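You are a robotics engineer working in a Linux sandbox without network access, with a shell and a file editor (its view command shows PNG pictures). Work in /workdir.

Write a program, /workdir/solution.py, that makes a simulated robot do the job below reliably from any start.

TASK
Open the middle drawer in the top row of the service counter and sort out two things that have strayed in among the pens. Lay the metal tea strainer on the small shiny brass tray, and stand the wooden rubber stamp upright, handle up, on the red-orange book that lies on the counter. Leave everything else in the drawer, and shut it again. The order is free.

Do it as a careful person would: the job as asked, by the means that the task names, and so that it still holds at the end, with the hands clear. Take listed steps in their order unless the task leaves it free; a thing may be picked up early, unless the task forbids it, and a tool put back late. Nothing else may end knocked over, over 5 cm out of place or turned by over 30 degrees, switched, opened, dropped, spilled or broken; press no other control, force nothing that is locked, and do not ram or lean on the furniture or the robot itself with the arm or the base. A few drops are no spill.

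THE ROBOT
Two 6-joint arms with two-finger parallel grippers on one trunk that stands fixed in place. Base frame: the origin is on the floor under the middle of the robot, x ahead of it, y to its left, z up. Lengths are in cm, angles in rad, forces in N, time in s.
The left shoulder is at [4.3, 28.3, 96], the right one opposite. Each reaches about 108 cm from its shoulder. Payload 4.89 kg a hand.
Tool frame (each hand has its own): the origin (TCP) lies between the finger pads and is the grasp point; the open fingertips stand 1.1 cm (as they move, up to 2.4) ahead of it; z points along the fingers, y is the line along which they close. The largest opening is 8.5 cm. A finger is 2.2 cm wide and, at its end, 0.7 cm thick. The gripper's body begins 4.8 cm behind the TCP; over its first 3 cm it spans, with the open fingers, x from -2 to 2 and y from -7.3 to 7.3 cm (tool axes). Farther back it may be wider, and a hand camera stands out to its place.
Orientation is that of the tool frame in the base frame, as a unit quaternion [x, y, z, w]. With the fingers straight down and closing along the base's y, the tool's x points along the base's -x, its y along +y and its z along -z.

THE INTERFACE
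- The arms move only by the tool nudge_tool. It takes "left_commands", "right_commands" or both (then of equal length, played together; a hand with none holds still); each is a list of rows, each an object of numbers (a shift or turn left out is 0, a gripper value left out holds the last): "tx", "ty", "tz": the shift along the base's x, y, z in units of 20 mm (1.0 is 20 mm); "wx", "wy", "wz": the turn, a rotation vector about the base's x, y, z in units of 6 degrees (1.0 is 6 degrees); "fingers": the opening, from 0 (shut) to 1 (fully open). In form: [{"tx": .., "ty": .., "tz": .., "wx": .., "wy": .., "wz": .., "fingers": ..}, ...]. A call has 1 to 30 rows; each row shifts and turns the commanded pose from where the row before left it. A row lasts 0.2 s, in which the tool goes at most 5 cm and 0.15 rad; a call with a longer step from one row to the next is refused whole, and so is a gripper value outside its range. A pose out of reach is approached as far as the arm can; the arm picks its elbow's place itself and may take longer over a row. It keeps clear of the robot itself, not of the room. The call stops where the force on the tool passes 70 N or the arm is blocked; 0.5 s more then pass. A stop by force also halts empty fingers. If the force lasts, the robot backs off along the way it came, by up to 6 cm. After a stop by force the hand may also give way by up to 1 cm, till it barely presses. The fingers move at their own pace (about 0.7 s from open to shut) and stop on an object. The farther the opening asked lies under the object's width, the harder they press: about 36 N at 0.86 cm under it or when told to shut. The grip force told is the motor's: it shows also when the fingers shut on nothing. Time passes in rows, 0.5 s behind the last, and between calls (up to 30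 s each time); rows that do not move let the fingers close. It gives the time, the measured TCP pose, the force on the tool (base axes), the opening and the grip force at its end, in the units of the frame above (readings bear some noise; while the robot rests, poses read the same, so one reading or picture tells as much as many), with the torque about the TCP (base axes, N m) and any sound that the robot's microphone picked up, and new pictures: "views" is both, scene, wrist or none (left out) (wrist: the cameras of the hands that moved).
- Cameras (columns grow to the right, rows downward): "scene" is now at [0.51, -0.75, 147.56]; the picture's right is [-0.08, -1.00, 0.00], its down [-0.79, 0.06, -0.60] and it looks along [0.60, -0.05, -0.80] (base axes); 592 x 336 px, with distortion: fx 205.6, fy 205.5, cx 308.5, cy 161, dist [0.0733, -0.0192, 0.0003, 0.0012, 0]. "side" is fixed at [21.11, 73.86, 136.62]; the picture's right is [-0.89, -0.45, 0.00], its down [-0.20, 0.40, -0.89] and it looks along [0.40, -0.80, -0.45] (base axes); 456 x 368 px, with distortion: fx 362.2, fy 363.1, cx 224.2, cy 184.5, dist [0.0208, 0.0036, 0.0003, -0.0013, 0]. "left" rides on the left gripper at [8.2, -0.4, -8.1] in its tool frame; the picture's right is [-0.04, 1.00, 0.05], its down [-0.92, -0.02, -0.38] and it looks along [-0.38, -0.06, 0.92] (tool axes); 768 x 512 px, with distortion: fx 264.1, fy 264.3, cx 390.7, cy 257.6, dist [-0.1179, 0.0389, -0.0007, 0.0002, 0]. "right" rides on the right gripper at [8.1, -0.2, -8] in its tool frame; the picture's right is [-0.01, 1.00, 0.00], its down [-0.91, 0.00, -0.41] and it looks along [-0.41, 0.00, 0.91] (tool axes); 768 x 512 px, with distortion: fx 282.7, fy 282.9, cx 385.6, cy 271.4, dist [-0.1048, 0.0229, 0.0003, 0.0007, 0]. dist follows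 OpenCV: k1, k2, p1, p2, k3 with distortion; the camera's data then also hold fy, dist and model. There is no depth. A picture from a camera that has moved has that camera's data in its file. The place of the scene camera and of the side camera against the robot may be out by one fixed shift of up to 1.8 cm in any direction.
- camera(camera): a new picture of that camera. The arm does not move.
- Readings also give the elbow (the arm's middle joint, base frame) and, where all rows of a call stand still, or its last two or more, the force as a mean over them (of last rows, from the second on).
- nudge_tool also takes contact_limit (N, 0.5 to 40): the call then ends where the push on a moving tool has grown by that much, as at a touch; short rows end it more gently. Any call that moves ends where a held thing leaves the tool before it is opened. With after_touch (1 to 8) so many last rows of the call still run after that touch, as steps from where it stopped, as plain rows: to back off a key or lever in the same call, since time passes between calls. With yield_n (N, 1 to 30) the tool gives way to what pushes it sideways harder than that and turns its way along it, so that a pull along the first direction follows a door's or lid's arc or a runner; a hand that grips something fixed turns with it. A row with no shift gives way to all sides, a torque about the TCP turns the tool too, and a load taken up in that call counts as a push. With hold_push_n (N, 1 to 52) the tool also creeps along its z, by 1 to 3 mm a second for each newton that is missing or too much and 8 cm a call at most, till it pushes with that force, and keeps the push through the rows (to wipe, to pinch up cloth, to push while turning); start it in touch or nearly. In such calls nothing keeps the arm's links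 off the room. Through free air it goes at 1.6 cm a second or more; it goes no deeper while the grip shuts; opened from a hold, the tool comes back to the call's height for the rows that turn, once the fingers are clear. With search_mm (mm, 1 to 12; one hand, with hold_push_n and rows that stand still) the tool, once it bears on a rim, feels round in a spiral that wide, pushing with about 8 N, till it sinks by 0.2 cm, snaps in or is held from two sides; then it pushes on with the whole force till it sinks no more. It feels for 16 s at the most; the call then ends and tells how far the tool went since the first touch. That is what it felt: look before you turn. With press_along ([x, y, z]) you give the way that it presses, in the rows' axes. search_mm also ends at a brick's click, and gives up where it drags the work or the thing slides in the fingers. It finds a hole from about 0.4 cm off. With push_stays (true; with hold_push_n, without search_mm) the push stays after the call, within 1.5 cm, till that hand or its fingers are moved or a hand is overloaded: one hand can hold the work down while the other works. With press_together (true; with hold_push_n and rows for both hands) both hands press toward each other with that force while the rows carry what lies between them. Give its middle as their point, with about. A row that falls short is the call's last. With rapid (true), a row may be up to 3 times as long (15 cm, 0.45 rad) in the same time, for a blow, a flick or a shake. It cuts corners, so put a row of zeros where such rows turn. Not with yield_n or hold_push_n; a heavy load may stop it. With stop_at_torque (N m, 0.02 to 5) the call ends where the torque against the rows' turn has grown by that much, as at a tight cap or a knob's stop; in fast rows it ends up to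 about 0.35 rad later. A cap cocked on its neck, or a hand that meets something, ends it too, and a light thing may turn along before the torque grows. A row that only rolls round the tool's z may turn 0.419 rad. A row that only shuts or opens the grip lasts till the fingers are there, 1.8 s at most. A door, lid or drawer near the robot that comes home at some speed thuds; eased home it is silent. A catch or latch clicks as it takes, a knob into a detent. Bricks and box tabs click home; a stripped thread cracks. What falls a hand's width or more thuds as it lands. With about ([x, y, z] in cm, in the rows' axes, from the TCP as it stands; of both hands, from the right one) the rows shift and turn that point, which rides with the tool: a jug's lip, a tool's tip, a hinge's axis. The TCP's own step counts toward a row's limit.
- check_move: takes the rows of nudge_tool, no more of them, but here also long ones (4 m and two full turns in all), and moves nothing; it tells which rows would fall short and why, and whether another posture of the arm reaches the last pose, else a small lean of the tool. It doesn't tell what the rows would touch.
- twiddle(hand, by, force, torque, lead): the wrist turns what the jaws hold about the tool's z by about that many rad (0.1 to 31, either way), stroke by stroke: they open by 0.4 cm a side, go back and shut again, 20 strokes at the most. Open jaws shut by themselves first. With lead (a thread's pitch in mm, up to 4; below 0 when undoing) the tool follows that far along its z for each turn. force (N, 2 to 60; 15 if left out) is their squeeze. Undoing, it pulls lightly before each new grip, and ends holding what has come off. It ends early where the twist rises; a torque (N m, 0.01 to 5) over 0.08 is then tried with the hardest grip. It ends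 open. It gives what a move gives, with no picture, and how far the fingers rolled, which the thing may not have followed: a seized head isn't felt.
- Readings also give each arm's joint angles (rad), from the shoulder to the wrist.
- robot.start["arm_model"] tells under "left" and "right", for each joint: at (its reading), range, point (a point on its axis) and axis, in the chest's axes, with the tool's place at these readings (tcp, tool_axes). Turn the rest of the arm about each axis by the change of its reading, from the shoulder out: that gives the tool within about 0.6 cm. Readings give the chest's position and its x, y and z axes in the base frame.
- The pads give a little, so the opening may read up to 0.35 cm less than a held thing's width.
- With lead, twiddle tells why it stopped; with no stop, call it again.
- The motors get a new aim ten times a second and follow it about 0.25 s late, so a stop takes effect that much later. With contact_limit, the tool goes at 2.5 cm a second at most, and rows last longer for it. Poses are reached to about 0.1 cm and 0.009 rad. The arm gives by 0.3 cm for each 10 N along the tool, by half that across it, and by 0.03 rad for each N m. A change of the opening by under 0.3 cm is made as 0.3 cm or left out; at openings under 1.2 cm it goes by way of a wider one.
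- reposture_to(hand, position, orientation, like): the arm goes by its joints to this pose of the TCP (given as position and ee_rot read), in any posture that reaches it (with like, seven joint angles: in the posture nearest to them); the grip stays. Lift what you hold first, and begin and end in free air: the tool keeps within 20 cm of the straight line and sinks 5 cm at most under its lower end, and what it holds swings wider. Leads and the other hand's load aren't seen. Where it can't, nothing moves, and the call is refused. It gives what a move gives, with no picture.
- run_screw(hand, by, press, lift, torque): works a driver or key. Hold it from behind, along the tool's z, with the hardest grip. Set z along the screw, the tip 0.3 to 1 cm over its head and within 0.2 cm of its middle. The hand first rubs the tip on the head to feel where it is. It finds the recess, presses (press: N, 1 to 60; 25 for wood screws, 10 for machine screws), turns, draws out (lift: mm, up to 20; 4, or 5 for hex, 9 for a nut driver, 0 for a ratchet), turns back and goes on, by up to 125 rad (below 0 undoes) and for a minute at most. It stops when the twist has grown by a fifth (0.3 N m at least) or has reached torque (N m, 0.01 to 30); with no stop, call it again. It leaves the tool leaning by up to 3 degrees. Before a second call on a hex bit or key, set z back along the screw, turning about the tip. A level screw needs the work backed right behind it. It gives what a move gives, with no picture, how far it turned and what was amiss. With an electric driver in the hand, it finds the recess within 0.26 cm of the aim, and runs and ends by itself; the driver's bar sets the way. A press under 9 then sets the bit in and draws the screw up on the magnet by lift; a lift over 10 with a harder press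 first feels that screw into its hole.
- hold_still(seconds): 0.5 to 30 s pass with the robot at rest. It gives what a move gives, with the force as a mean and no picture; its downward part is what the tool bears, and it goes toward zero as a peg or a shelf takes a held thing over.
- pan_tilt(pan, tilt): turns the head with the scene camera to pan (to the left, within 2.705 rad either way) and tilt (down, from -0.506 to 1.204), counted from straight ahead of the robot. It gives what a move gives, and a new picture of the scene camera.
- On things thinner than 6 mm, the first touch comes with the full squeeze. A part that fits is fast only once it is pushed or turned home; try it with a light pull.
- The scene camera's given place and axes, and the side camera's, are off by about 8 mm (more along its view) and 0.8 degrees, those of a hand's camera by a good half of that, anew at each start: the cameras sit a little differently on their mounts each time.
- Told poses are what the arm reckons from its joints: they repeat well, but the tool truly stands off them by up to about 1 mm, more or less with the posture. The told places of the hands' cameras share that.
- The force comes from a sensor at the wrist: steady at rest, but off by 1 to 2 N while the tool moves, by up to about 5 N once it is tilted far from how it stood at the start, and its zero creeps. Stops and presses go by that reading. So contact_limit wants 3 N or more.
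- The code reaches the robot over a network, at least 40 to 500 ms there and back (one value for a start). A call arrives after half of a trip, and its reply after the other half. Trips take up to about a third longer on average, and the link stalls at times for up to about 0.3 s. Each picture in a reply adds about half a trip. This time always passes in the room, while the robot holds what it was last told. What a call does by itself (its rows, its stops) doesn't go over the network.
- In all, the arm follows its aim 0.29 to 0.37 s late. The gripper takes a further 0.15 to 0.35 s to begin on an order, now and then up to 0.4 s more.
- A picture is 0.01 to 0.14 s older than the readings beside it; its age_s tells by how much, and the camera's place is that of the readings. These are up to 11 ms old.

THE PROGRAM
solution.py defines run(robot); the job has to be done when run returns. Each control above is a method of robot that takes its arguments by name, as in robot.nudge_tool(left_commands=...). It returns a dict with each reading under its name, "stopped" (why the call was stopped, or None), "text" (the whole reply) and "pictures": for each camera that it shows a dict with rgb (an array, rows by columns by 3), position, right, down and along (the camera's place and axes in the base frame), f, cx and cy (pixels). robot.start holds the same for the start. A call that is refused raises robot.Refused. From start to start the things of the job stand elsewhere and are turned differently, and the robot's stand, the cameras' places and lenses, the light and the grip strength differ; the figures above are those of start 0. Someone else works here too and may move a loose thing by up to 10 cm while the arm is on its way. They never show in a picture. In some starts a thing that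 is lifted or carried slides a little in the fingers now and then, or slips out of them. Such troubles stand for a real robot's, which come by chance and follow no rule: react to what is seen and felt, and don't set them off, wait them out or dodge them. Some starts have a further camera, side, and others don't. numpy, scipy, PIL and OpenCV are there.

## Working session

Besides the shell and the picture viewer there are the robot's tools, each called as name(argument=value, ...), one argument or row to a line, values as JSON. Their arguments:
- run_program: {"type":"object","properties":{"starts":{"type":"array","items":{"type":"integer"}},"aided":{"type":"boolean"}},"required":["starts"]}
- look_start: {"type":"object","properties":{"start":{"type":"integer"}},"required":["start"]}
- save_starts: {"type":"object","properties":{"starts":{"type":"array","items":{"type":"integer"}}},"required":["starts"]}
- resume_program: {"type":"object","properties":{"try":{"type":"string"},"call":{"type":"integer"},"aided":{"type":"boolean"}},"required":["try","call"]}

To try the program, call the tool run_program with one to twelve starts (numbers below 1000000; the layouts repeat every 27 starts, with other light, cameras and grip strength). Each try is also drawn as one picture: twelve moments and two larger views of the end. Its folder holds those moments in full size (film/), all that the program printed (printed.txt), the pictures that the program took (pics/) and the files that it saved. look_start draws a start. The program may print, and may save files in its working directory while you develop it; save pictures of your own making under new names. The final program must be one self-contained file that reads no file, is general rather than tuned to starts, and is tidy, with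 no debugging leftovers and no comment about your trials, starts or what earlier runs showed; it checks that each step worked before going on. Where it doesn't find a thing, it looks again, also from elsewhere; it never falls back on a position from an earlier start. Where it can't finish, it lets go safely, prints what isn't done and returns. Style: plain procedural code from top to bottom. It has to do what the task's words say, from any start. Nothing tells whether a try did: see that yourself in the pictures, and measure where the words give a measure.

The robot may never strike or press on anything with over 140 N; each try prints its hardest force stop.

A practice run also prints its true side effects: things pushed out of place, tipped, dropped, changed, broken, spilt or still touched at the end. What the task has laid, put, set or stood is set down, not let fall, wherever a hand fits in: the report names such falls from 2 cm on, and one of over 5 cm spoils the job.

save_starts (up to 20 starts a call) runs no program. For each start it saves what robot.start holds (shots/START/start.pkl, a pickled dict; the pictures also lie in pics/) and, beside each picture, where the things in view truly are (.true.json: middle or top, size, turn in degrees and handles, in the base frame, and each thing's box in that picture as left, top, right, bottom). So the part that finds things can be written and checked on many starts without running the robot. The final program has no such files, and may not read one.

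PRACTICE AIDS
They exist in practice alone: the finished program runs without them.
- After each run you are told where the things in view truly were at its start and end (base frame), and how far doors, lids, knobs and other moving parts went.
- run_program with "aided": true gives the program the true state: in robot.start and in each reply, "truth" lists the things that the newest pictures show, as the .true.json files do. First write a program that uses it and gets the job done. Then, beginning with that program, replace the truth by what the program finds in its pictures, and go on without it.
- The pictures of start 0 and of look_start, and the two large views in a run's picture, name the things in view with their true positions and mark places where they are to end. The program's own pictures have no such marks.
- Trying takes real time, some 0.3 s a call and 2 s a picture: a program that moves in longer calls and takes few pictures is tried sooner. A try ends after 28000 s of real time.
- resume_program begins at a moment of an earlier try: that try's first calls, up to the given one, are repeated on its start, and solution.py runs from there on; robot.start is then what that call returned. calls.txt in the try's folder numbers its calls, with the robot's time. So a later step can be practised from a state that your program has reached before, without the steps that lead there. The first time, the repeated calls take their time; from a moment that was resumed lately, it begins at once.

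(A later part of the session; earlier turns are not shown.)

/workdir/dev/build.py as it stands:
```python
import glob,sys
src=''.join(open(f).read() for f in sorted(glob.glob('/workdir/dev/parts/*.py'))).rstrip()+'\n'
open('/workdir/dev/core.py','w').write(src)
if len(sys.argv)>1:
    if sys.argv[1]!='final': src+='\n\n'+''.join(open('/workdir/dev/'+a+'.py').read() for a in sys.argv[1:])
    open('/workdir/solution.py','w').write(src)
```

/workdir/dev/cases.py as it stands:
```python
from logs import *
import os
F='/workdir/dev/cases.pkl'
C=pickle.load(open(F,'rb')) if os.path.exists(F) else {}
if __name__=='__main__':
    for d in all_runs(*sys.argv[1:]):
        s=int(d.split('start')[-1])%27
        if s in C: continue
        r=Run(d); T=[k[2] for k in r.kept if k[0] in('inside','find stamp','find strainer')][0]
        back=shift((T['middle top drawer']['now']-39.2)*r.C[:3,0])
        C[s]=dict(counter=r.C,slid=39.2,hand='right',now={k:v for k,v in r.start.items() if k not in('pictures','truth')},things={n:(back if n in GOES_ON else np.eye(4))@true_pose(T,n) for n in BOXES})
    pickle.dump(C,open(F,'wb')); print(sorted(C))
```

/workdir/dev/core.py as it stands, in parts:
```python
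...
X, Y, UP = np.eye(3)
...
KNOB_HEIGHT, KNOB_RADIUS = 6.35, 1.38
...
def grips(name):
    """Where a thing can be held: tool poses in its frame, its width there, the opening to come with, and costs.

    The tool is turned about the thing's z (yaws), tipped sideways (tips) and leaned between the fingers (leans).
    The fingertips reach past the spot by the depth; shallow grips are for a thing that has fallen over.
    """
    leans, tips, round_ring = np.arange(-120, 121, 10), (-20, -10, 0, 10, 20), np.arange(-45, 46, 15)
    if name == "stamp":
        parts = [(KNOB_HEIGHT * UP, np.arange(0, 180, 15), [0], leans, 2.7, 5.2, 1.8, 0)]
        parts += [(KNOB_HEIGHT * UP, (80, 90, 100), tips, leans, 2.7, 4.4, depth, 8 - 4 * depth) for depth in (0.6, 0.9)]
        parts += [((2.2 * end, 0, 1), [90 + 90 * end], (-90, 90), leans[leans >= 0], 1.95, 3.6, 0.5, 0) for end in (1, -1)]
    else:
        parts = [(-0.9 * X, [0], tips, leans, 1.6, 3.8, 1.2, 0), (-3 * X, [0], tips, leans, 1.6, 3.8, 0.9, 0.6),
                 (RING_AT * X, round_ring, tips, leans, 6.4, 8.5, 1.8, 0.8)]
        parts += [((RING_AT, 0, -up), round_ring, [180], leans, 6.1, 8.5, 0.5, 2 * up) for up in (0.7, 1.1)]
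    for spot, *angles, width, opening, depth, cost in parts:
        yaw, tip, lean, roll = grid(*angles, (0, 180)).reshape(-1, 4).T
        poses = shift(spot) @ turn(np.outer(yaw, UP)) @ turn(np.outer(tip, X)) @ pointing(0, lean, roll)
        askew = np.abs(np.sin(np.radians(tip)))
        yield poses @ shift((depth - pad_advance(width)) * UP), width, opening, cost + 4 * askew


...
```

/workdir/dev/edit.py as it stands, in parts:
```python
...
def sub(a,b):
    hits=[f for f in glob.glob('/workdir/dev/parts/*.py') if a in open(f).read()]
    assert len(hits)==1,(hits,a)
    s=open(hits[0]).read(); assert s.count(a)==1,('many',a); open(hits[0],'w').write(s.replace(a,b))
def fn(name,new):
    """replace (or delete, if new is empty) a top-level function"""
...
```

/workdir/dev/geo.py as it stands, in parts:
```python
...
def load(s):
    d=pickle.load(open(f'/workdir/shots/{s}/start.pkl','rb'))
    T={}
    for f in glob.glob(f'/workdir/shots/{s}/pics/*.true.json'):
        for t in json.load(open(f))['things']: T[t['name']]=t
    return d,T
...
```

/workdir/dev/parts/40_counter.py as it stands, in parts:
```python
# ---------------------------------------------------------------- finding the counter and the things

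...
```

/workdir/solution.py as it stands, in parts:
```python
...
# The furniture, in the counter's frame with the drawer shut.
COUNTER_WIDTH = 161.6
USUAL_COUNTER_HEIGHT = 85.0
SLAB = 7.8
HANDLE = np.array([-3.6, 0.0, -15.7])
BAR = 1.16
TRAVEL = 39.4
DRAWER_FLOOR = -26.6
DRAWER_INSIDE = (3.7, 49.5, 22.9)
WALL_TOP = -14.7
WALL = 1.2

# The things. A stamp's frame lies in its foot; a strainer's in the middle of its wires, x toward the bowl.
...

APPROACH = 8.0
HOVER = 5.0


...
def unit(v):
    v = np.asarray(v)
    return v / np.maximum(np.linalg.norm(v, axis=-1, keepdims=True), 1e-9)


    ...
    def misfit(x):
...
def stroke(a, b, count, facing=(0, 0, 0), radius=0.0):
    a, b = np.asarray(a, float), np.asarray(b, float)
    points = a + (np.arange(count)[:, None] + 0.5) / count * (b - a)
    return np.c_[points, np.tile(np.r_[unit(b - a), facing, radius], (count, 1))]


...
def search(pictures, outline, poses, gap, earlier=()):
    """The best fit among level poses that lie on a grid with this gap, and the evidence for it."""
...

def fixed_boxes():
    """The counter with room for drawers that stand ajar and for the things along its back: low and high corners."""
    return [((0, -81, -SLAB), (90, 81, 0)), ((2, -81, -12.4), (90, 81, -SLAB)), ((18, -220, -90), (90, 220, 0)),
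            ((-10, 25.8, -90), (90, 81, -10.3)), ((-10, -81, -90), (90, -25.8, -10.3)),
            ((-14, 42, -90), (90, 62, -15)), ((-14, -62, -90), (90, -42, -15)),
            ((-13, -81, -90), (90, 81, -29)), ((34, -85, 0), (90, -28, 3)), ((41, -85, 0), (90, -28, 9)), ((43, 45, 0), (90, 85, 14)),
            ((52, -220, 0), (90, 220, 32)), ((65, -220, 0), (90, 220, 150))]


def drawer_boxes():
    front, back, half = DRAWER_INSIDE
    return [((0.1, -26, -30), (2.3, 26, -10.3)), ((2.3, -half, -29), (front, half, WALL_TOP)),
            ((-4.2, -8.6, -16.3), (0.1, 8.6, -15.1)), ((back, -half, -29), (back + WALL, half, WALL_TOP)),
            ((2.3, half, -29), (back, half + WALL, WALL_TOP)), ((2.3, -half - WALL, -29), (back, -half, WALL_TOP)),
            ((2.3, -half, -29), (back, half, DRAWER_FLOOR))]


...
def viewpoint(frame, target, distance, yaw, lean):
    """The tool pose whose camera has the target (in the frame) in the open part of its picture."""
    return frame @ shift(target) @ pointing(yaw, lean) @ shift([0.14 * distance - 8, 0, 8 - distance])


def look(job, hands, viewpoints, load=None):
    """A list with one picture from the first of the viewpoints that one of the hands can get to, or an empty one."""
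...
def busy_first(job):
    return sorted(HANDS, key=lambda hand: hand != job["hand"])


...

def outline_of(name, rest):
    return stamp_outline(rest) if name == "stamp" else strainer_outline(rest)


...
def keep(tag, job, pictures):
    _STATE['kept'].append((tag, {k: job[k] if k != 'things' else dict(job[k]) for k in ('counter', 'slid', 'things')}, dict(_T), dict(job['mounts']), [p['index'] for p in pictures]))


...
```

```bash
cd /workdir/dev && cp -r parts parts_v14 && cat edit.py && python3 build.py && timeout 500 python3 t24.py 1 stamp,2,counter stamp,2,drawer
```

```text
import glob
def sub(a,b):
    hits=[f for f in glob.glob('/workdir/dev/parts/*.py') if a in open(f).read()]
    assert len(hits)==1,(hits,a)
    s=open(hits[0]).read(); assert s.count(a)==1,('many',a); open(hits[0],'w').write(s.replace(a,b))
def fn(name,new):
    """replace (or delete, if new is empty) a top-level function"""
    import re
    for f in glob.glob('/workdir/dev/parts/*.py'):
        s=open(f).read(); m=re.search(r'^def '+name+r'\(.*?(?=^def |^# ---|\Z)',s,re.S|re.M)
        if m:
            open(f,'w').write(s[:m.start()]+(new.strip('\n')+'\n\n\n' if new.strip() else '')+s[m.end():]); return
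    raise KeyError(name)
stamp,2,counter {'via': 46, 'ok': 5, 'no take': 3} 49s 8:t[  29   20 -166] 4:t[ 21  16 167] 11:t[ 25  12 180]
stamp,2,drawer {'no take': 11, 'via': 41, 'no place': 2} 38s 0:t[  34   -9 -172] 4:t[  36    4 -138] 14:t[ 30 -15 110] 15:t[ 13 -12  -2] 17:p[ 12  11 -80] 21:p[34 21 59] 24:t[13 -6 16] 0:t[ 36  15 173] 7:t[14 -8 15] 10:t[  5 -13 177] 11:t[  28   16 -162] 16:t[  24   15 -109] 20:t[  37   14 -100]
```

```bash
cd /workdir/dev && python3 - <<'E'
from edit import *
sub('''        parts += [(KNOB_HEIGHT * UP, (80, 90, 100), tips, leans, 2.7, 4.4, depth, 8 - 4 * depth) for depth in (0.6, 0.9)]
        parts += [((2.2 * end, 0, 1), [90 + 90 * end], (-90, 90), leans[leans >= 0], 1.95, 3.6, 0.5, 0) for end in (1, -1)]
''','''        for depth in (0.6, 0.9):
            parts.append((KNOB_HEIGHT * UP, (0, 80, 90, 100), tips, leans, 2.7, 4.4, depth, 8 - 4 * depth))
        for end in (1, -1):
            parts.append(((2.2 * end, 0, 1), [90 + 90 * end], (-90, 90), leans[leans >= 0], 1.95, 3.6, 0.5, 0))
            parts.append(((2.2 * end, 0, 1.5), [90 + 90 * end], [0], leans[leans >= 30], 3.0, 4.8, 0.5, 6))
''')
E
python3 build.py && timeout 550 python3 t24.py 1 stamp,2,counter stamp,2,drawer stamp,1,counter stamp,1,drawer stamp,0,moved
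```

```text
stamp,2,counter {'via': 18, 'ok': 33, 'no take': 2, 'no place': 1} 79s 8:t[  29   20 -166] 4:p[ 21  16 167] 11:t[ 25  12 180]
stamp,2,drawer {'no take': 5, 'via': 31, 'ok': 12, 'no place': 6} 54s 0:t[  34   -9 -172] 4:t[  36    4 -138] 14:p[ 30 -15 110] 15:p[ 13 -12  -2] 17:p[ 12  11 -80] 24:p[13 -6 16] 0:t[ 36  15 173] 7:p[14 -8 15] 11:t[  28   16 -162] 16:p[  24   15 -109] 20:t[  37   14 -100]
stamp,1,counter {'ok': 38, 'via': 14, 'no take': 2} 352s 8:t[ 27   9 107] 10:t[ 20  16 132]
```

```bash
cd /workdir/dev && rm -r parts && cp -r parts_v14 parts && cat > build.py <<'E'
import glob,sys,re
src=''.join(open(f).read() for f in sorted(glob.glob('/workdir/dev/parts/*.py'))).rstrip()+'\n'
open('/workdir/dev/core.py','w').write(src)
if len(sys.argv)>1:
    if sys.argv[1]!='final': src+='\n\n'+''.join(open('/workdir/dev/'+a+'.py').read() for a in sys.argv[1:])
    else: src=re.sub(r'^ *(note|keep)\(.*\n','',src,flags=re.M)
    open('/workdir/solution.py','w').write(src)
E
python3 build.py final && cd .. && awk 'length>120{print FILENAME": "FNR": "length": "$0}' solution.py; grep -n "note\|keep" solution.py; python3 -m pyflakes solution.py 2>&1 | head; python3 - <<'E'
import ast,re
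s=open('/workdir/solution.py').read(); t=ast.parse(s)
names=[n.name for n in t.body if isinstance(n,ast.FunctionDef)]
for n in t.body:
    if isinstance(n,ast.Assign):
        for x in ast.walk(n.targets[0]):
            if isinstance(x,ast.Name): names.append(x.id)
print([n for n in names if len(re.findall(r'\b'+n+r'\b',s))<2])
for f in ast.walk(t):
    if isinstance(f,ast.FunctionDef):
        st={x.id for x in ast.walk(f) if isinstance(x,ast.Name) and isinstance(x.ctx,ast.Store)}|{a.arg for a in f.args.args}
        ld={x.id for x in ast.walk(f) if isinstance(x,ast.Name) and isinstance(x.ctx,ast.Load)}
        if st-ld-{'_'}: print(f.name,st-ld)
        sh=st&set(names)
        if sh: print('shadow',f.name,sh)
E
```

```text
solution.py: 40: 124:     "stamp": np.array([(x, y, 1, 1.0) for x in (-2.3, 0, 2.3) for y in (-0.7, 0.7)] + [(0, 0, 3.6, 1), (0, 0, 6.35, 1.45)]),
solution.py: 288: 121:     feet = [stroke(a - b, a + b, round(np.linalg.norm(b) / 0.6), unit(a)) for a, b in ((u, v), (-u, v), (v, u), (-v, u))]
solution.py: 433: 121:     """For a grid of points on the counter: how much red outweighs green and blue there, beyond the counter's own hue."""
solution.py: 540: 134:             ((-13, -81, -90), (90, 81, -29)), ((34, -85, 0), (90, -28, 3)), ((41, -85, 0), (90, -28, 9)), ((43, 45, 0), (90, 85, 14)),
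solution.py: 835: 124:         pictures += look(job, busy_first(job), [viewpoint(job["counter"], HANDLE - 3 * X, distance + more, yaw, lean - less)
solution.py: 1020: 121:         parts += [(KNOB_HEIGHT * UP, (80, 90, 100), tips, leans, 2.7, 4.4, depth, 8 - 4 * depth) for depth in (0.6, 0.9)]
solution.py: 1021: 123:         parts += [((2.2 * end, 0, 1), [90 + 90 * end], (-90, 90), leans[leans >= 0], 1.95, 3.6, 0.5, 0) for end in (1, -1)]
solution.py: 1158: 121:     """Brings the held thing over its place, once its base is seen there; gives the tool pose to set it down, or None."""
64:    return v / np.maximum(np.linalg.norm(v, axis=-1, keepdims=True), 1e-9)
195:    normal *= np.sign(((pixels(first, apply(first["tool"], best + out)) - at) * normal).sum(1, keepdims=True))
237:    keep = np.abs(misfit(x)) < 8
238:    keep[:6 + len(pad_points)] = True
240:        x = least_squares(lambda v: misfit(v - 1)[keep], x + 1, loss=loss, f_scale=scale, diff_step=0.01).x - 1
557:    """What the hand has to keep clear of: groups of boxes with their frames, and the other arm's balls."""
1120:    """Whether something keeps the fingers apart, after they have had time to shut."""
1220:    """Does the steps in turn and notes of each whether it is seen to be done."""
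python3.13: No module named pyflakes
[]
```

```bash
cd /workdir/dev && python3 - <<'E'
from edit import *
sub('''    "stamp": np.array([(x, y, 1, 1.0) for x in (-2.3, 0, 2.3) for y in (-0.7, 0.7)] + [(0, 0, 3.6, 1), (0, 0, 6.35, 1.45)]),
''','''    "stamp": np.array([(x, y, 1, 1.0) for x in (-2.3, 0, 2.3) for y in (-0.7, 0.7)]
                      + [(0, 0, 3.6, 1), (0, 0, KNOB_HEIGHT, 1.45)]),
''')
sub('''COUNTER_WIDTH = 161.6
USUAL_COUNTER_HEIGHT = 85.0
SLAB = 7.8
HANDLE = np.array([-3.6, 0.0, -15.7])
BAR = 1.16
TRAVEL = 39.4
DRAWER_FLOOR = -26.6
DRAWER_INSIDE = (3.7, 49.5, 22.9)
WALL_TOP = -14.7
WALL = 1.2
''','''COUNTER_WIDTH = 161.6
USUAL_COUNTER_HEIGHT = 85.0             # only where the fit of the counter begins
SLAB = 7.8                              # thickness of the top
HANDLE = np.array([-3.6, 0.0, -15.7])
BAR = 1.16                              # thickness of the handle
TRAVEL = 39.4
DRAWER_FLOOR = -26.6
DRAWER_INSIDE = (3.7, 49.5, 22.9)       # front, back, half the width
WALL_TOP = -14.7
WALL = 1.2                              # thickness of the drawer's sides
''')
sub('''APPROACH = 8.0
HOVER = 5.0
''','''# How far back along the fingers a grip is begun, and how high over its place a thing is brought.
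APPROACH = 8.0
HOVER = 5.0
''')
sub('''    feet = [stroke(a - b, a + b, round(np.linalg.norm(b) / 0.6), unit(a)) for a, b in ((u, v), (-u, v), (v, u), (-v, u))]
''','''    feet = [stroke(a - b, a + b, round(np.linalg.norm(b) / 0.6), unit(a))
            for a, b in ((u, v), (-u, v), (v, u), (-v, u))]
''')
sub('''"""For a grid of points on the counter: how much red outweighs green and blue there, beyond the counter's own hue."""''',
    '''"""For a grid of points on the counter: how much red outweighs green and blue, beyond the counter's own hue."""''')
sub('''    keep = np.abs(misfit(x)) < 8
    keep[:6 + len(pad_points)] = True
''','''    sound = np.abs(misfit(x)) < 8
    sound[:6 + len(pad_points)] = True
''')
sub('misfit(v - 1)[keep]','misfit(v - 1)[sound]')
fn('fixed_boxes','''
def fixed_boxes():
    """The counter with room for drawers that stand ajar and for the things along its back: low and high corners."""
    carcass = [((0, -81, -SLAB), (90, 81, 0)), ((2, -81, -12.4), (90, 81, -SLAB)), ((18, -220, -90), (90, 220, 0))]
    other_drawers = [((-10, 25.8, -90), (90, 81, -10.3)), ((-10, -81, -90), (90, -25.8, -10.3)),
                     ((-14, 42, -90), (90, 62, -15)), ((-14, -62, -90), (90, -42, -15)),
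                     ((-13, -81, -90), (90, 81, -29))]
    along_back = [((34, -85, 0), (90, -28, 3)), ((41, -85, 0), (90, -28, 9)), ((43, 45, 0), (90, 85, 14)),
                  ((52, -220, 0), (90, 220, 32)), ((65, -220, 0), (90, 220, 150))]
    return carcass + other_drawers + along_back
''')
sub('''def drawer_boxes():
''','''def drawer_boxes():
    """The drawer's front, handle, walls and floor."""
''')
sub('''        pictures += look(job, busy_first(job), [viewpoint(job["counter"], HANDLE - 3 * X, distance + more, yaw, lean - less)
                                                for more in (0, 6) for less in (0, 8, 16)])
''','''        viewpoints = [viewpoint(job["counter"], HANDLE - 3 * X, distance + more, yaw, lean - less)
                      for more in (0, 6) for less in (0, 8, 16)]
        pictures += look(job, busy_first(job), viewpoints)
''')
sub('''        parts += [(KNOB_HEIGHT * UP, (80, 90, 100), tips, leans, 2.7, 4.4, depth, 8 - 4 * depth) for depth in (0.6, 0.9)]
        parts += [((2.2 * end, 0, 1), [90 + 90 * end], (-90, 90), leans[leans >= 0], 1.95, 3.6, 0.5, 0) for end in (1, -1)]
''','''        parts += [(KNOB_HEIGHT * UP, (80, 90, 100), tips, leans, 2.7, 4.4, depth, 8 - 4 * depth)
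                  for depth in (0.6, 0.9)]
        parts += [((2.2 * end, 0, 1), [90 + 90 * end], (-90, 90), leans[leans >= 0], 1.95, 3.6, 0.5, 0)
                  for end in (1, -1)]
''')
sub('# ---------------------------------------------------------------- finding the counter and the things','# ---------------------------------------------------------------- finding the counter, the book and the tray')
import re
s=open('parts/40_counter.py').read()
m=re.search(r'^def rests\(.*',s,re.S|re.M); rests=m.group(0).rstrip()+'\n\n\n'
fn('rests','')
sub('def outline_of(name, rest):',rests+'def outline_of(name, rest):')
E
python3 build.py final && cd .. && awk 'length>120{print FILENAME": "FNR": "length": "$0}' solution.py; python3 -c "import solution" && wc solution.py && grep -n "truth\|pickle\|open(\|NOTE" solution.py; python3 - <<'E'
import re
s=open('/workdir/solution.py').read()
print(re.findall(r'\n{4,}',s), re.findall(r'[^\n]\n\n?(?:def |# ---)',s)[:10], re.findall(r' +\n',s))
E
```

```text
solution.py: 1167: 121:     """Brings the held thing over its place, once its base is seen there; gives the tool pose to set it down, or None."""
 1256  8340 61227 solution.py
[] ['y\n\ndef ', 's\n\ndef ', 's\n\ndef ', '.\n\ndef ', 'y\n\ndef ', 'h\n\ndef ', 't\n\ndef ', 'g\n\ndef ', 'd\n\ndef ', 'r\n\ndef '] []
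```

```bash
cd /workdir/dev && python3 - <<'E'
from edit import *
sub('"""Brings the held thing over its place, once its base is seen there; gives the tool pose to set it down, or None."""','"""Brings the held thing over its place and sees that its base is there; gives the set-down pose, or None."""')
E
python3 build.py final && cd .. && awk 'length>120' solution.py; python3 -c "import solution" && md5sum solution.py
```

```text
7d15e06a605e78f2c0b209e453b30372  solution.py
```

run_program(
  starts=[108,109,110,111,112,113,114,115,116,117,118,119],
)

```text
start 108: the program ran to its end; ended at 355 s after 199 calls; force stops 0; side effects: none; picture: runs/015_start108/film.png
truly, at the start (base frame, cm): middle top drawer middle [90.3, 0.8, 61.7], slid to 0.0 (shut 0.0, open 40.0); book middle [97.3, 17.7, 85.8], turned -81.0 degrees; brass tray top [97.1, -18.6, 85.0], turned -47.0 degrees; brass tray middle [97.1, -18.6, 85.3], turned -47.0 degrees
truly, at the end (base frame, cm): middle top drawer middle [90.3, 0.8, 61.7], slid to 0.0 (shut 0.0, open 40.0); rubber stamp middle [97.0, 17.8, 91.1], turned -149.0 degrees; book middle [97.3, 17.7, 85.8], turned -127.0 degrees; tea strainer middle [96.9, -18.7, 87.4], turned 153.0 degrees; brass tray top [97.1, -18.6, 85.0], turned -47.0 degrees
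truly, parts that move: middle top drawer slides from 0 (shut) to 400 (open) mm: 0 at the start, 0 to 393.4 on the way, 0 at the end; cover of slow sundays turns from 0 (shut) to 178 (open) degrees: -0 at the start, -0 to -0 on the way, -0 at the end; middle second drawer slides from 0 (shut) to 400 (open) mm: 0 at the start, 0 to 0 on the way, 0 at the end; left top drawer slides from 0 (shut) to 400 (open) mm: 43.6 at the start, 43.6 to 43.6 on the way, 43.6 at the end; towel warmer door turns from 0 (shut) to 110 (open) degrees: 0 at the start, 0 to 0 on the way, 0 at the end; towel warmer switch turns from 0 (shut) to 44 (open) degrees: 0 at the start, 0 to 0 on the way, 0 at the end; lamp button slides from 0 (shut) to 2 (open) mm: -0 at the start, -0 to -0 on the way, -0 at the end; ink pad lid turns from 0 (shut) to 120 (open) degrees: -0 at the start, -0 to -0 on the way, -0 at the end
All done.

start 109: the program ran to its end; ended at 373 s after 187 calls; force stops 0; side effects: none; picture: runs/015_start109/film.png
truly, at the start (base frame, cm): middle top drawer middle [80.3, -12.1, 61.7], slid to 0.0 (shut 0.0, open 40.0); book middle [89.0, 5.8, 85.7], turned -110.0 degrees; brass tray top [79.5, -30.4, 85.0], turned 37.0 degrees; brass tray middle [79.5, -30.4, 85.3], turned 37.0 degrees
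truly, at the end (base frame, cm): middle top drawer middle [80.3, -12.1, 61.7], slid to 0.0 (shut 0.0, open 40.0); rubber stamp middle [89.1, 5.8, 91.1], turned -109.0 degrees; book middle [89.0, 5.8, 85.7], turned -100.0 degrees; tea strainer middle [79.4, -30.3, 87.4], turned -141.0 degrees; brass tray top [79.5, -30.4, 85.0], turned 37.0 degrees
truly, parts that move: middle top drawer slides from 0 (shut) to 400 (open) mm: 0 at the start, 0 to 392.3 on the way, 0 at the end; cover of slow sundays turns from 0 (shut) to 178 (open) degrees: -0 at the start, -0 to -0 on the way, -0 at the end; lamp button slides from 0 (shut) to 2 (open) mm: -0 at the start, -0 to -0 on the way, -0 at the end; middle second drawer slides from 0 (shut) to 400 (open) mm: 0 at the start, 0 to 0 on the way, 0 at the end; left top drawer slides from 0 (shut) to 400 (open) mm: 45.4 at the start, 45.4 to 45.4 on the way, 45.4 at the end; towel warmer door turns from 0 (shut) to 110 (open) degrees: 0 at the start, 0 to 0 on the way, 0 at the end; towel warmer switch turns from 0 (shut) to 44 (open) degrees: 0 at the start, 0 to 0 on the way, 0 at the end; ink pad lid turns from 0 (shut) to 120 (open) degrees: -0 at the start, -0 to -0 on the way, -0 at the end
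All done.

start 110: the program ran to its end; ended at 304 s after 190 calls; force stops 0; side effects: none; picture: runs/015_start110/film.png
truly, at the start (base frame, cm): middle top drawer middle [82.8, 7.1, 61.5], slid to 0.0 (shut 0.0, open 40.0); book middle [88.3, 28.5, 85.5], turned -76.0 degrees; brass tray top [82.9, -24.0, 84.7], turned 67.0 degrees; cover of slow sundays middle [88.4, 28.3, 86.8], turned to -0.0 degrees (shut 0.0, open 178.0); brass tray middle [82.9, -24.0, 85.0], turned 67.0 degrees
truly, at the end (base frame, cm): middle top drawer middle [82.8, 7.1, 61.5], slid to 0.0 (shut 0.0, open 40.0); rubber stamp middle [88.5, 28.6, 90.8], turned 96.0 degrees; book middle [88.3, 28.5, 85.5], turned -58.0 degrees; tea strainer middle [83.0, -23.8, 87.1], turned -114.0 degrees; brass tray top [82.9, -24.0, 84.7], turned 67.0 degrees
truly, parts that move: middle top drawer slides from 0 (shut) to 400 (open) mm: 0 at the start, 0 to 392.1 on the way, 0 at the end; cover of slow sundays turns from 0 (shut) to 178 (open) degrees: -0 at the start, -0 to -0 on the way, -0 at the end; middle second drawer slides from 0 (shut) to 400 (open) mm: 73.6 at the start, 73.6 to 73.6 on the way, 73.6 at the end; towel warmer door turns from 0 (shut) to 110 (open) degrees: 0 at the start, 0 to 0 on the way, 0 at the end; towel warmer switch turns from 0 (shut) to 44 (open) degrees: 0 at the start, 0 to 0 on the way, 0 at the end; right top drawer slides from 0 (shut) to 400 (open) mm: 0 at the start, 0 to 0 on the way, 0 at the end
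All done.

start 111: the program ran to its end; ended at 307 s after 186 calls; force stops 0; side effects: none; picture: runs/015_start111/film.png
truly, at the start (base frame, cm): middle top drawer middle [81.3, 3.7, 61.6], slid to 0.0 (shut 0.0, open 40.0); book middle [87.3, 22.6, 85.6], turned -98.0 degrees; brass tray top [77.3, -5.3, 84.8], turned 116.0 degrees; brass tray middle [77.3, -5.3, 85.1], turned 116.0 degrees; cover of slow sundays middle [87.2, 22.4, 86.9], turned to -0.0 degrees (shut 0.0, open 178.0)
truly, at the end (base frame, cm): middle top drawer middle [81.3, 3.7, 61.6], slid to 0.01 (shut 0.0, open 40.0); rubber stamp middle [87.4, 22.6, 90.9], turned -38.0 degrees; book middle [87.3, 22.6, 85.6], turned -85.0 degrees; tea strainer middle [77.6, -5.4, 87.2], turned 117.0 degrees; brass tray top [77.3, -5.3, 84.8], turned 116.0 degrees
truly, parts that move: middle top drawer slides from 0 (shut) to 400 (open) mm: 0 at the start, 0 to 392.7 on the way, 0.1 at the end; cover of slow sundays turns from 0 (shut) to 178 (open) degrees: -0 at the start, -0 to -0 on the way, -0 at the end; towel warmer switch turns from 0 (shut) to 44 (open) degrees: 0 at the start, 0 to 0 on the way, 0 at the end; middle second drawer slides from 0 (shut) to 400 (open) mm: 0 at the start, 0 to 0 on the way, 0 at the end; left top drawer slides from 0 (shut) to 400 (open) mm: 0 at the start, 0 to 0 on the way, 0 at the end; towel warmer door turns from 0 (shut) to 110 (open) degrees: 0 at the start, 0 to 0 on the way, 0 at the end; lamp button slides from 0 (shut) to 2 (open) mm: -0 at the start, -0 to -0 on the way, -0 at the end; right top drawer slides from 0 (shut) to 400 (open) mm: 0 at the start, 0 to 0 on the way, 0 at the end
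All done.

start 112: the program ran to its end; ended at 347 s after 185 calls; force stops 0; side effects: none; picture: runs/015_start112/film.png
truly, at the start (base frame, cm): middle top drawer middle [85.4, 2.3, 63.1], slid to 3.41 (shut 0.0, open 40.0); book middle [95.3, 19.4, 87.1], turned -72.0 degrees; tea strainer middle [79.5, -11.3, 61.8], turned -4.0 degrees; brass tray top [80.5, -5.1, 86.4], turned -51.0 degrees; cover of slow sundays middle [95.4, 19.2, 88.4], turned to -0.0 degrees (shut 0.0, open 178.0); brass tray middle [80.5, -5.1, 86.7], turned -51.0 degrees
truly, at the end (base frame, cm): middle top drawer middle [88.8, 2.4, 63.1], slid to 0.0 (shut 0.0, open 40.0); rubber stamp middle [95.4, 19.4, 92.5], turned 47.0 degrees; book middle [95.3, 19.4, 87.1], turned -68.0 degrees; tea strainer middle [80.6, -4.9, 88.8], turned -50.0 degrees; brass tray top [80.5, -5.1, 86.4], turned -51.0 degrees
truly, parts that move: middle top drawer slides from 0 (shut) to 400 (open) mm: 34.1 at the start, -0 to 392.1 on the way, 0 at the end; cover of slow sundays turns from 0 (shut) to 178 (open) degrees: -0 at the start, -0 to -0 on the way, -0 at the end; towel warmer door turns from 0 (shut) to 110 (open) degrees: 0 at the start, 0 to 0 on the way, 0 at the end; lamp button slides from 0 (shut) to 2 (open) mm: -0 at the start, -0 to -0 on the way, -0 at the end; middle second drawer slides from 0 (shut) to 400 (open) mm: 0 at the start, 0 to 0 on the way, 0 at the end; left top drawer slides from 0 (shut) to 400 (open) mm: 0 at the start, 0 to 0 on the way, 0 at the end; towel warmer switch turns from 0 (shut) to 44 (open) degrees: 0 at the start, 0 to 0 on the way, 0 at the end; ink pad lid turns from 0 (shut) to 120 (open) degrees: -0 at the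 start, -0 to -0 on the way, -0 at the end
All done.

start 113: the program ran to its end; ended at 289 s after 186 calls; force stops 0; side effects: none; picture: runs/015_start113/film.png
truly, at the start (base frame, cm): middle top drawer middle [77.4, -4.9, 61.8], slid to 7.16 (shut 0.0, open 40.0); rubber stamp middle [66.8, -0.5, 62.0], turned 23.0 degrees; book middle [91.2, 13.7, 85.8], turned -103.0 degrees; brass tray top [81.3, -11.4, 85.1], turned 156.0 degrees; cover of slow sundays middle [91.2, 13.6, 87.1], turned to -0.0 degrees (shut 0.0, open 178.0); brass tray middle [81.3, -11.4, 85.4], turned 156.0 degrees
truly, at the end (base frame, cm): middle top drawer middle [84.5, -4.9, 61.8], slid to 0.0 (shut 0.0, open 40.0); rubber stamp middle [91.2, 13.6, 91.2], turned 137.0 degrees; book middle [91.2, 13.7, 85.8], turned -101.0 degrees; tea strainer middle [81.5, -11.4, 87.4], turned -23.0 degrees; brass tray top [81.3, -11.4, 85.1], turned 156.0 degrees
truly, parts that move: middle top drawer slides from 0 (shut) to 400 (open) mm: 71.6 at the start, -0 to 394.7 on the way, 0 at the end; cover of slow sundays turns from 0 (shut) to 178 (open) degrees: -0 at the start, -0 to -0 on the way, -0 at the end; lamp button slides from 0 (shut) to 2 (open) mm: -0 at the start, -0 to -0 on the way, -0 at the end; middle second drawer slides from 0 (shut) to 400 (open) mm: 59.5 at the start, 59.5 to 59.5 on the way, 59.5 at the end; towel warmer door turns from 0 (shut) to 110 (open) degrees: 0 at the start, 0 to 0 on the way, 0 at the end; ink pad lid turns from 0 (shut) to 120 (open) degrees: -0 at the start, -0 to -0 on the way, -0 at the end; towel warmer switch turns from 0 (shut) to 44 (open) degrees: 0 at the start, 0 to 0 on the way, 0 at the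 end; right top drawer slides from 0 (shut) to 400 (open) mm: 0 at the start, 0 to 0 on the way, 0 at the end
All done.

start 114: the program ran to its end; ended at 316 s after 197 calls; force stops 0; side effects: none; picture: runs/015_start114/film.png
truly, at the start (base frame, cm): middle top drawer middle [95.6, 22.7, 62.8], slid to 0.0 (shut 0.0, open 40.0); book middle [105.7, 39.4, 86.8], turned -91.0 degrees; brass tray top [95.5, -15.2, 86.1], turned -76.0 degrees
truly, at the end (base frame, cm): middle top drawer middle [95.6, 22.7, 62.8], slid to 0.02 (shut 0.0, open 40.0); rubber stamp middle [105.9, 39.3, 92.2], turned 164.0 degrees; book middle [105.7, 39.4, 86.8], turned -76.0 degrees; tea strainer middle [95.5, -15.1, 88.4], turned 106.0 degrees; brass tray top [95.5, -15.2, 86.1], turned -76.0 degrees
truly, parts that move: middle top drawer slides from 0 (shut) to 400 (open) mm: 0 at the start, 0 to 391.4 on the way, 0.2 at the end; cover of slow sundays turns from 0 (shut) to 178 (open) degrees: -0 at the start, -0 to -0 on the way, -0 at the end; middle second drawer slides from 0 (shut) to 400 (open) mm: 0 at the start, 0 to 0 on the way, 0 at the end; towel warmer door turns from 0 (shut) to 110 (open) degrees: 0 at the start, 0 to 0 on the way, 0 at the end; ink pad lid turns from 0 (shut) to 120 (open) degrees: -0 at the start, -0 to -0 on the way, -0 at the end; towel warmer switch turns from 0 (shut) to 44 (open) degrees: 0 at the start, 0 to 0 on the way, 0 at the end; right top drawer slides from 0 (shut) to 400 (open) mm: 0 at the start, 0 to 0 on the way, 0 at the end; left top drawer slides from 0 (shut) to 400 (open) mm: 36.3 at the start, 36.3 to 36.3 on the way, 36.3 at the end
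All done.

start 115: the program ran to its end; ended at 331 s after 197 calls; force stops 0; side effects: none; picture: runs/015_start115/film.png
truly, at the start (base frame, cm): middle top drawer middle [83.7, 1.5, 62.8], slid to 5.42 (shut 0.0, open 40.0); rubber stamp middle [81.8, -4.3, 62.9], turned 1.0 degrees; book middle [96.7, 19.1, 86.8], turned -88.0 degrees; brass tray top [97.8, -1.1, 86.0], turned 162.0 degrees
truly, at the end (base frame, cm): middle top drawer middle [89.1, 1.8, 62.8], slid to 0.0 (shut 0.0, open 40.0); rubber stamp middle [97.1, 19.0, 92.1], turned 45.0 degrees; book middle [96.7, 19.1, 86.8], turned -66.0 degrees; tea strainer middle [98.1, -1.2, 88.4], turned -18.0 degrees; brass tray top [97.8, -1.1, 86.0], turned 162.0 degrees
truly, parts that move: middle top drawer slides from 0 (shut) to 400 (open) mm: 54.2 at the start, -0 to 392.1 on the way, 0 at the end; cover of slow sundays turns from 0 (shut) to 178 (open) degrees: -0 at the start, -0 to -0 on the way, -0 at the end; middle second drawer slides from 0 (shut) to 400 (open) mm: 0 at the start, 0 to 0 on the way, 0 at the end; towel warmer door turns from 0 (shut) to 110 (open) degrees: 0 at the start, 0 to 0 on the way, 0 at the end; towel warmer switch turns from 0 (shut) to 44 (open) degrees: 0 at the start, 0 to 0 on the way, 0 at the end; ink pad lid turns from 0 (shut) to 120 (open) degrees: -0 at the start, -0 to -0 on the way, -0 at the end; lamp button slides from 0 (shut) to 2 (open) mm: -0 at the start, -0 to -0 on the way, -0 at the end; left top drawer slides from 0 (shut) to 400 (open) mm: 0 at the start, 0 to 0 on the way, 0 at the end
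All done.

start 116: the program ran to its end; ended at 331 s after 192 calls; force stops 0; side effects: none; picture: runs/015_start116/film.png
truly, at the start (base frame, cm): middle top drawer middle [93.0, -42.1, 61.3], slid to 5.95 (shut 0.0, open 40.0); book middle [108.2, -22.3, 85.3], turned -96.0 degrees; brass tray top [96.2, -79.8, 84.6], turned 152.0 degrees
truly, at the end (base frame, cm): middle top drawer middle [98.9, -42.1, 61.3], slid to 0.0 (shut 0.0, open 40.0); rubber stamp middle [108.1, -22.5, 90.7], turned 144.0 degrees; book middle [108.2, -22.3, 85.3], turned -102.0 degrees; tea strainer middle [96.2, -79.7, 87.0], turned 153.0 degrees; brass tray top [96.2, -79.8, 84.6], turned 152.0 degrees
truly, parts that move: middle top drawer slides from 0 (shut) to 400 (open) mm: 59.5 at the start, -0 to 395 on the way, 0 at the end; middle second drawer slides from 0 (shut) to 400 (open) mm: 0 at the start, 0 to 0 on the way, 0 at the end; cover of slow sundays turns from 0 (shut) to 178 (open) degrees: -0 at the start, -0 to -0 on the way, -0 at the end; towel warmer door turns from 0 (shut) to 110 (open) degrees: 0 at the start, 0 to 0 on the way, 0 at the end; lamp button slides from 0 (shut) to 2 (open) mm: -0 at the start, -0 to -0 on the way, -0 at the end; towel warmer switch turns from 0 (shut) to 44 (open) degrees: 0 at the start, 0 to 0 on the way, 0 at the end; right top drawer slides from 0 (shut) to 400 (open) mm: 0 at the start, 0 to 0 on the way, 0 at the end; ink pad lid turns from 0 (shut) to 120 (open) degrees: -0 at the start, -0 to -0 on the way, -0 at the end
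All done.

start 117: the program ran to its end; ended at 288 s after 182 calls; force stops 0; side effects: none; picture: runs/015_start117/film.png
truly, at the start (base frame, cm): middle top drawer middle [88.5, 2.0, 62.2], slid to 0.0 (shut 0.0, open 40.0); book middle [95.4, 20.9, 86.2], turned -88.0 degrees; brass tray top [84.1, -4.8, 85.5], turned 140.0 degrees; brass tray middle [84.1, -4.8, 85.8], turned 140.0 degrees
truly, at the end (base frame, cm): middle top drawer middle [88.5, 2.0, 62.2], slid to 0.02 (shut 0.0, open 40.0); rubber stamp middle [95.7, 20.5, 91.6], turned 31.0 degrees; book middle [95.4, 20.9, 86.2], turned -78.0 degrees; tea strainer middle [84.1, -4.7, 87.8], turned 141.0 degrees; brass tray top [84.1, -4.8, 85.5], turned 140.0 degrees
truly, parts that move: middle top drawer slides from 0 (shut) to 400 (open) mm: 0 at the start, 0 to 392 on the way, 0.2 at the end; cover of slow sundays turns from 0 (shut) to 178 (open) degrees: -0 at the start, -0 to -0 on the way, -0 at the end; lamp button slides from 0 (shut) to 2 (open) mm: -0 at the start, -0 to -0 on the way, -0 at the end; middle second drawer slides from 0 (shut) to 400 (open) mm: 73.3 at the start, 73.3 to 73.3 on the way, 73.3 at the end; towel warmer door turns from 0 (shut) to 110 (open) degrees: 0 at the start, 0 to 0 on the way, 0 at the end; towel warmer switch turns from 0 (shut) to 44 (open) degrees: 0 at the start, 0 to 0 on the way, 0 at the end; right top drawer slides from 0 (shut) to 400 (open) mm: 0 at the start, 0 to 0 on the way, 0 at the end; left top drawer slides from 0 (shut) to 400 (open) mm: 0 at the start, 0 to 0 on the way, 0 at the end
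All done.

start 118: the program ran to its end; ended at 312 s after 185 calls; force stops 0; side effects: none; picture: runs/015_start118/film.png
truly, at the start (base frame, cm): middle top drawer middle [84.7, -10.5, 62.5], slid to 3.33 (shut 0.0, open 40.0); rubber stamp middle [78.9, -13.3, 62.7], turned -56.0 degrees; book middle [104.0, -3.5, 86.5], turned -117.0 degrees; brass tray top [65.9, -38.7, 85.8], turned -106.0 degrees; brass tray middle [65.9, -38.7, 86.1], turned -106.0 degrees
truly, at the end (base frame, cm): middle top drawer middle [87.3, -12.7, 62.5], slid to 0.0 (shut 0.0, open 40.0); rubber stamp middle [98.4, -3.4, 91.9], turned -55.0 degrees; book middle [104.0, -3.5, 86.5], turned -156.0 degrees; tea strainer middle [65.8, -38.6, 88.1], turned -86.0 degrees; brass tray top [65.9, -38.7, 85.8], turned -106.0 degrees
truly, parts that move: middle top drawer slides from 0 (shut) to 400 (open) mm: 33.3 at the start, -0 to 393.8 on the way, 0 at the end; middle second drawer slides from 0 (shut) to 400 (open) mm: 59 at the start, 59 to 59 on the way, 59 at the end; cover of slow sundays turns from 0 (shut) to 178 (open) degrees: -0 at the start, -0 to -0 on the way, -0 at the end; towel warmer door turns from 0 (shut) to 110 (open) degrees: 0 at the start, 0 to 0 on the way, 0 at the end; towel warmer switch turns from 0 (shut) to 44 (open) degrees: 0 at the start, 0 to 0 on the way, 0 at the end; right top drawer slides from 0 (shut) to 400 (open) mm: 0 at the start, 0 to 0 on the way, 0 at the end; ink pad lid turns from 0 (shut) to 120 (open) degrees: -0 at the start, -0 to -0 on the way, -0 at the end; left top drawer slides from 0 (shut) to 400 (open) mm: 79.1 at the start, 79.1 to 79.1 on the way, 79.1 at the end
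All done.

start 119: the program ran to its end; ended at 318 s after 181 calls; force stops 0; side effects: none; picture: runs/015_start119/film.png
truly, at the start (base frame, cm): middle top drawer middle [81.7, -13.9, 62.2], slid to 5.7 (shut 0.0, open 40.0); book middle [98.5, 0.4, 86.2], turned -86.0 degrees; tea strainer middle [78.5, -33.2, 60.9], turned 163.0 degrees; brass tray top [80.3, -45.4, 85.5], turned 170.0 degrees; brass tray middle [80.3, -45.4, 85.8], turned 170.0 degrees
truly, at the end (base frame, cm): middle top drawer middle [87.3, -14.6, 62.2], slid to -0.0 (shut 0.0, open 40.0); rubber stamp middle [98.8, 0.6, 91.6], turned 93.0 degrees; book middle [98.5, 0.4, 86.2], turned -44.0 degrees; tea strainer middle [80.3, -46.1, 87.9], turned 162.0 degrees; brass tray top [80.3, -45.4, 85.5], turned 170.0 degrees
truly, parts that move: middle top drawer slides from 0 (shut) to 400 (open) mm: 57 at the start, -0 to 394 on the way, -0 at the end; cover of slow sundays turns from 0 (shut) to 178 (open) degrees: -0 at the start, -0 to -0 on the way, -0 at the end; middle second drawer slides from 0 (shut) to 400 (open) mm: 0 at the start, 0 to 0 on the way, 0 at the end; left top drawer slides from 0 (shut) to 400 (open) mm: 0 at the start, 0 to 0 on the way, 0 at the end; towel warmer door turns from 0 (shut) to 110 (open) degrees: 0 at the start, 0 to 0 on the way, 0 at the end; towel warmer switch turns from 0 (shut) to 44 (open) degrees: 0 at the start, 0 to 0 on the way, 0 at the end; right top drawer slides from 0 (shut) to 400 (open) mm: 57.5 at the start, 57.5 to 57.5 on the way, 57.5 at the end
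All done.
```

View /workdir/runs/015_start108/film.png

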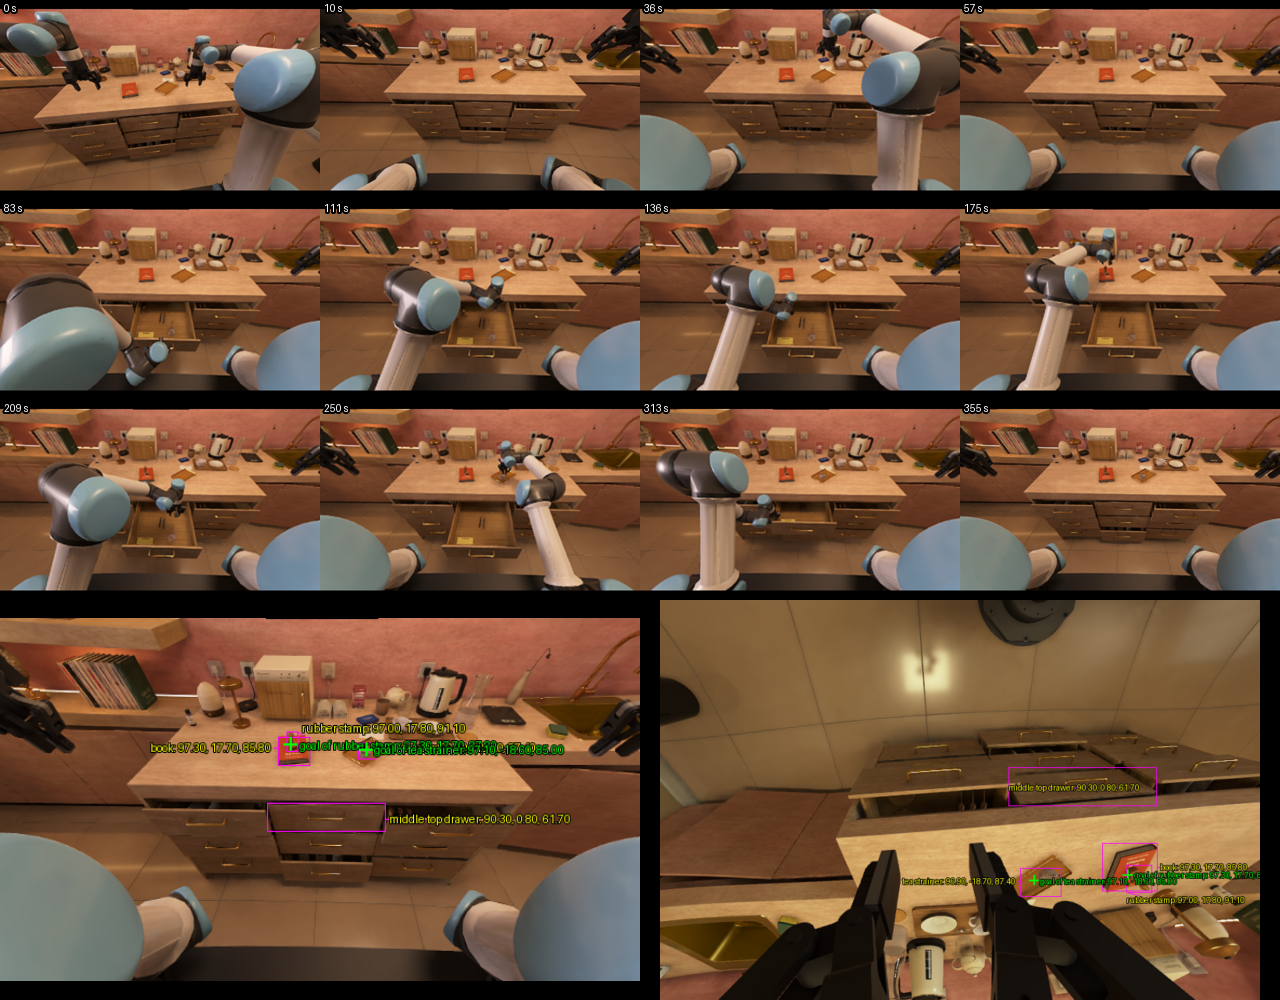

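```bash
cd /workdir && ls runs/015_start108 runs/015_start108/film; ls runs/015_start108/pics | grep png | tr '\n' ' '; for d in runs/015_*; do echo $d $(cat $d/printed.txt | tr '\n' '|'); done
```

```text
runs/015_start108:
calls.txt
film
film.png
pics
printed.txt
solution.py

runs/015_start108/film:
00_0s.png
01_10s.png
02_36s.png
03_57s.png
04_83s.png
05_111s.png
06_136s.png
07_175s.png
08_209s.png
09_250s.png
10_313s.png
11_355s.png
000_left.png 000_right.png 000_scene.png 000_side.png 006_scene.png 007_scene.png 008_left.png 009_right.png 015_left.png 018_left.png 022_left.png 028_right.png 032_right.png 036_right.png 040_right.png 043_right.png 073_left.png 076_left.png 079_left.png 083_left.png 088_left.png 091_left.png 101_left.png 104_left.png 107_left.png 111_left.png 114_left.png 126_left.png 129_left.png 132_left.png 136_left.png 139_left.png 142_left.png 146_left.png 149_left.png 157_right.png 159_right.png 167_right.png 178_right.png 181_right.png 184_right.png 187_right.png 193_left.png 196_left.png 199_left.png 202_left.png 227_left.png 231_left.png runs/015_start108 All done.|
runs/015_start109 All done.|
runs/015_start110 All done.|
runs/015_start111 All done.|
runs/015_start112 All done.|
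runs/015_start113 All done.|
runs/015_start114 All done.|
runs/015_start115 All done.|
runs/015_start116 All done.|
runs/015_start117 All done.|
runs/015_start118 All done.|
runs/015_start119 All done.|
```

```bash
cd /workdir && cat runs/015_start108/pics/193_left.json | head -c 700; echo; cat > dev/endcheck.py <<'E'
import sys,glob,json,cv2,numpy as np
def proj(j,p):
    R=np.array([j['right'],j['down'],j['along']]); q=R@(np.array(p)-j['position'])
    if q[2]<5: return None
    K=np.array([[j.get('f',j.get('fx')),0,j['cx']],[0,j.get('fy',j.get('f')),j['cy']],[0,0,1]])
    return cv2.projectPoints(q[None],np.zeros(3),np.zeros(3),K,np.array(j['dist'],float))[0].ravel(),q,K[0,0]
def crop(f,p,r,size=150):
    j=json.load(open(f[:-4]+'.json')); at,q,ff=proj(j,p); h=r*ff/q[2]
    im=cv2.imread(f); s=size/(2*h)
    return cv2.warpAffine(im,np.array([[s,0,size/2-s*at[0]],[0,s,size/2-s*at[1]]]),(size,size),flags=cv2.INTER_CUBIC)
def top(f,p,r,size=150):
    j=json.load(open(f[:-4]+'.json')); g=np.linspace(r,-r,size); P=np.stack(np.meshgrid(g,g,[0],indexing='ij'),-1).reshape(-1,3)+p
    R=np.array([j['right'],j['down'],j['along']]); K=np.array([[j.get('f',j.get('fx')),0,j['cx']],[0,j.get('fy',j.get('f')),j['cy']],[0,0,1]])
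    at=cv2.projectPoints((P-j['position'])@R.T,np.zeros(3),np.zeros(3),K,np.array(j['dist'],float))[0].reshape(size,size,2).astype(np.float32)
    return cv2.remap(cv2.imread(f),at,None,cv2.INTER_CUBIC)
def views(d,p,far):
    out=[]
    for f in sorted(glob.glob(d+'/pics/*_left.png')+glob.glob(d+'/pics/*_right.png')):
        r=proj(json.load(open(f[:-4]+'.json')),p)
        if r is not None and abs(r[1][0]/r[1][2])<0.9 and -0.7<r[1][1]/r[1][2]<0.2 and np.linalg.norm(r[1])<far: out.append(f)
    return out
def sheet(run,data,out):
    tiles=[]
    for s,(b,t) in data.items():
        d='runs/%s_start%d'%(run,s); b=np.array(b)+[0,0,1.2]; t=np.array(t)
        row=np.hstack([top(views(d,b,100)[0],b,15),top(views(d,b,60)[-1],b,15),crop(views(d,b,60)[-1],b+[0,0,3],7),crop(views(d,t,50)[-1],t+[0,0,1],13)])
        cv2.putText(row,str(s),(2,14),0,0.5,(255,255,255),1); tiles.append(row)
    while len(tiles)%2: tiles.append(0*tiles[0])
    cv2.imwrite(out,np.vstack([np.hstack(tiles[i:i+2]) for i in range(0,len(tiles),2)]))
E
python3 - <<'E'
import sys; sys.path.insert(0,'dev')
from endcheck import *
sheet('015',{108:([97.3,17.7,85.8],[97.1,-18.6,85]),109:([89,5.8,85.7],[79.5,-30.4,85]),110:([88.3,28.5,85.5],[82.9,-24,84.7]),111:([87.3,22.6,85.6],[77.3,-5.3,84.8]),112:([95.3,19.4,87.1],[80.5,-5.1,86.4]),113:([91.2,13.7,85.8],[81.3,-11.4,85.1]),114:([105.7,39.4,86.8],[95.5,-15.2,86.1]),115:([96.7,19.1,86.8],[97.8,-1.1,86]),116:([108.2,-22.3,85.3],[96.2,-79.8,84.6]),117:([95.4,20.9,86.2],[84.1,-4.8,85.5]),118:([104,-3.5,86.5],[65.9,-38.7,85.8]),119:([98.5,0.4,86.2],[80.3,-45.4,85.5])},'dev/end15.png')
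E
```

```text
{"position": [76.25, 26.81, 113.47], "right": [0.0706, 0.9971, 0.0277], "down": [0.7454, -0.0712, 0.6628], "along": [0.663, -0.0262, -0.7483], "f": 276.7, "cx": 380.5, "cy": 243.5, "fy": 277.8, "dist": [-0.0946, 0.0442, -0.002, 0.0014, 0], "model": "radial", "age_s": 0.031}
```

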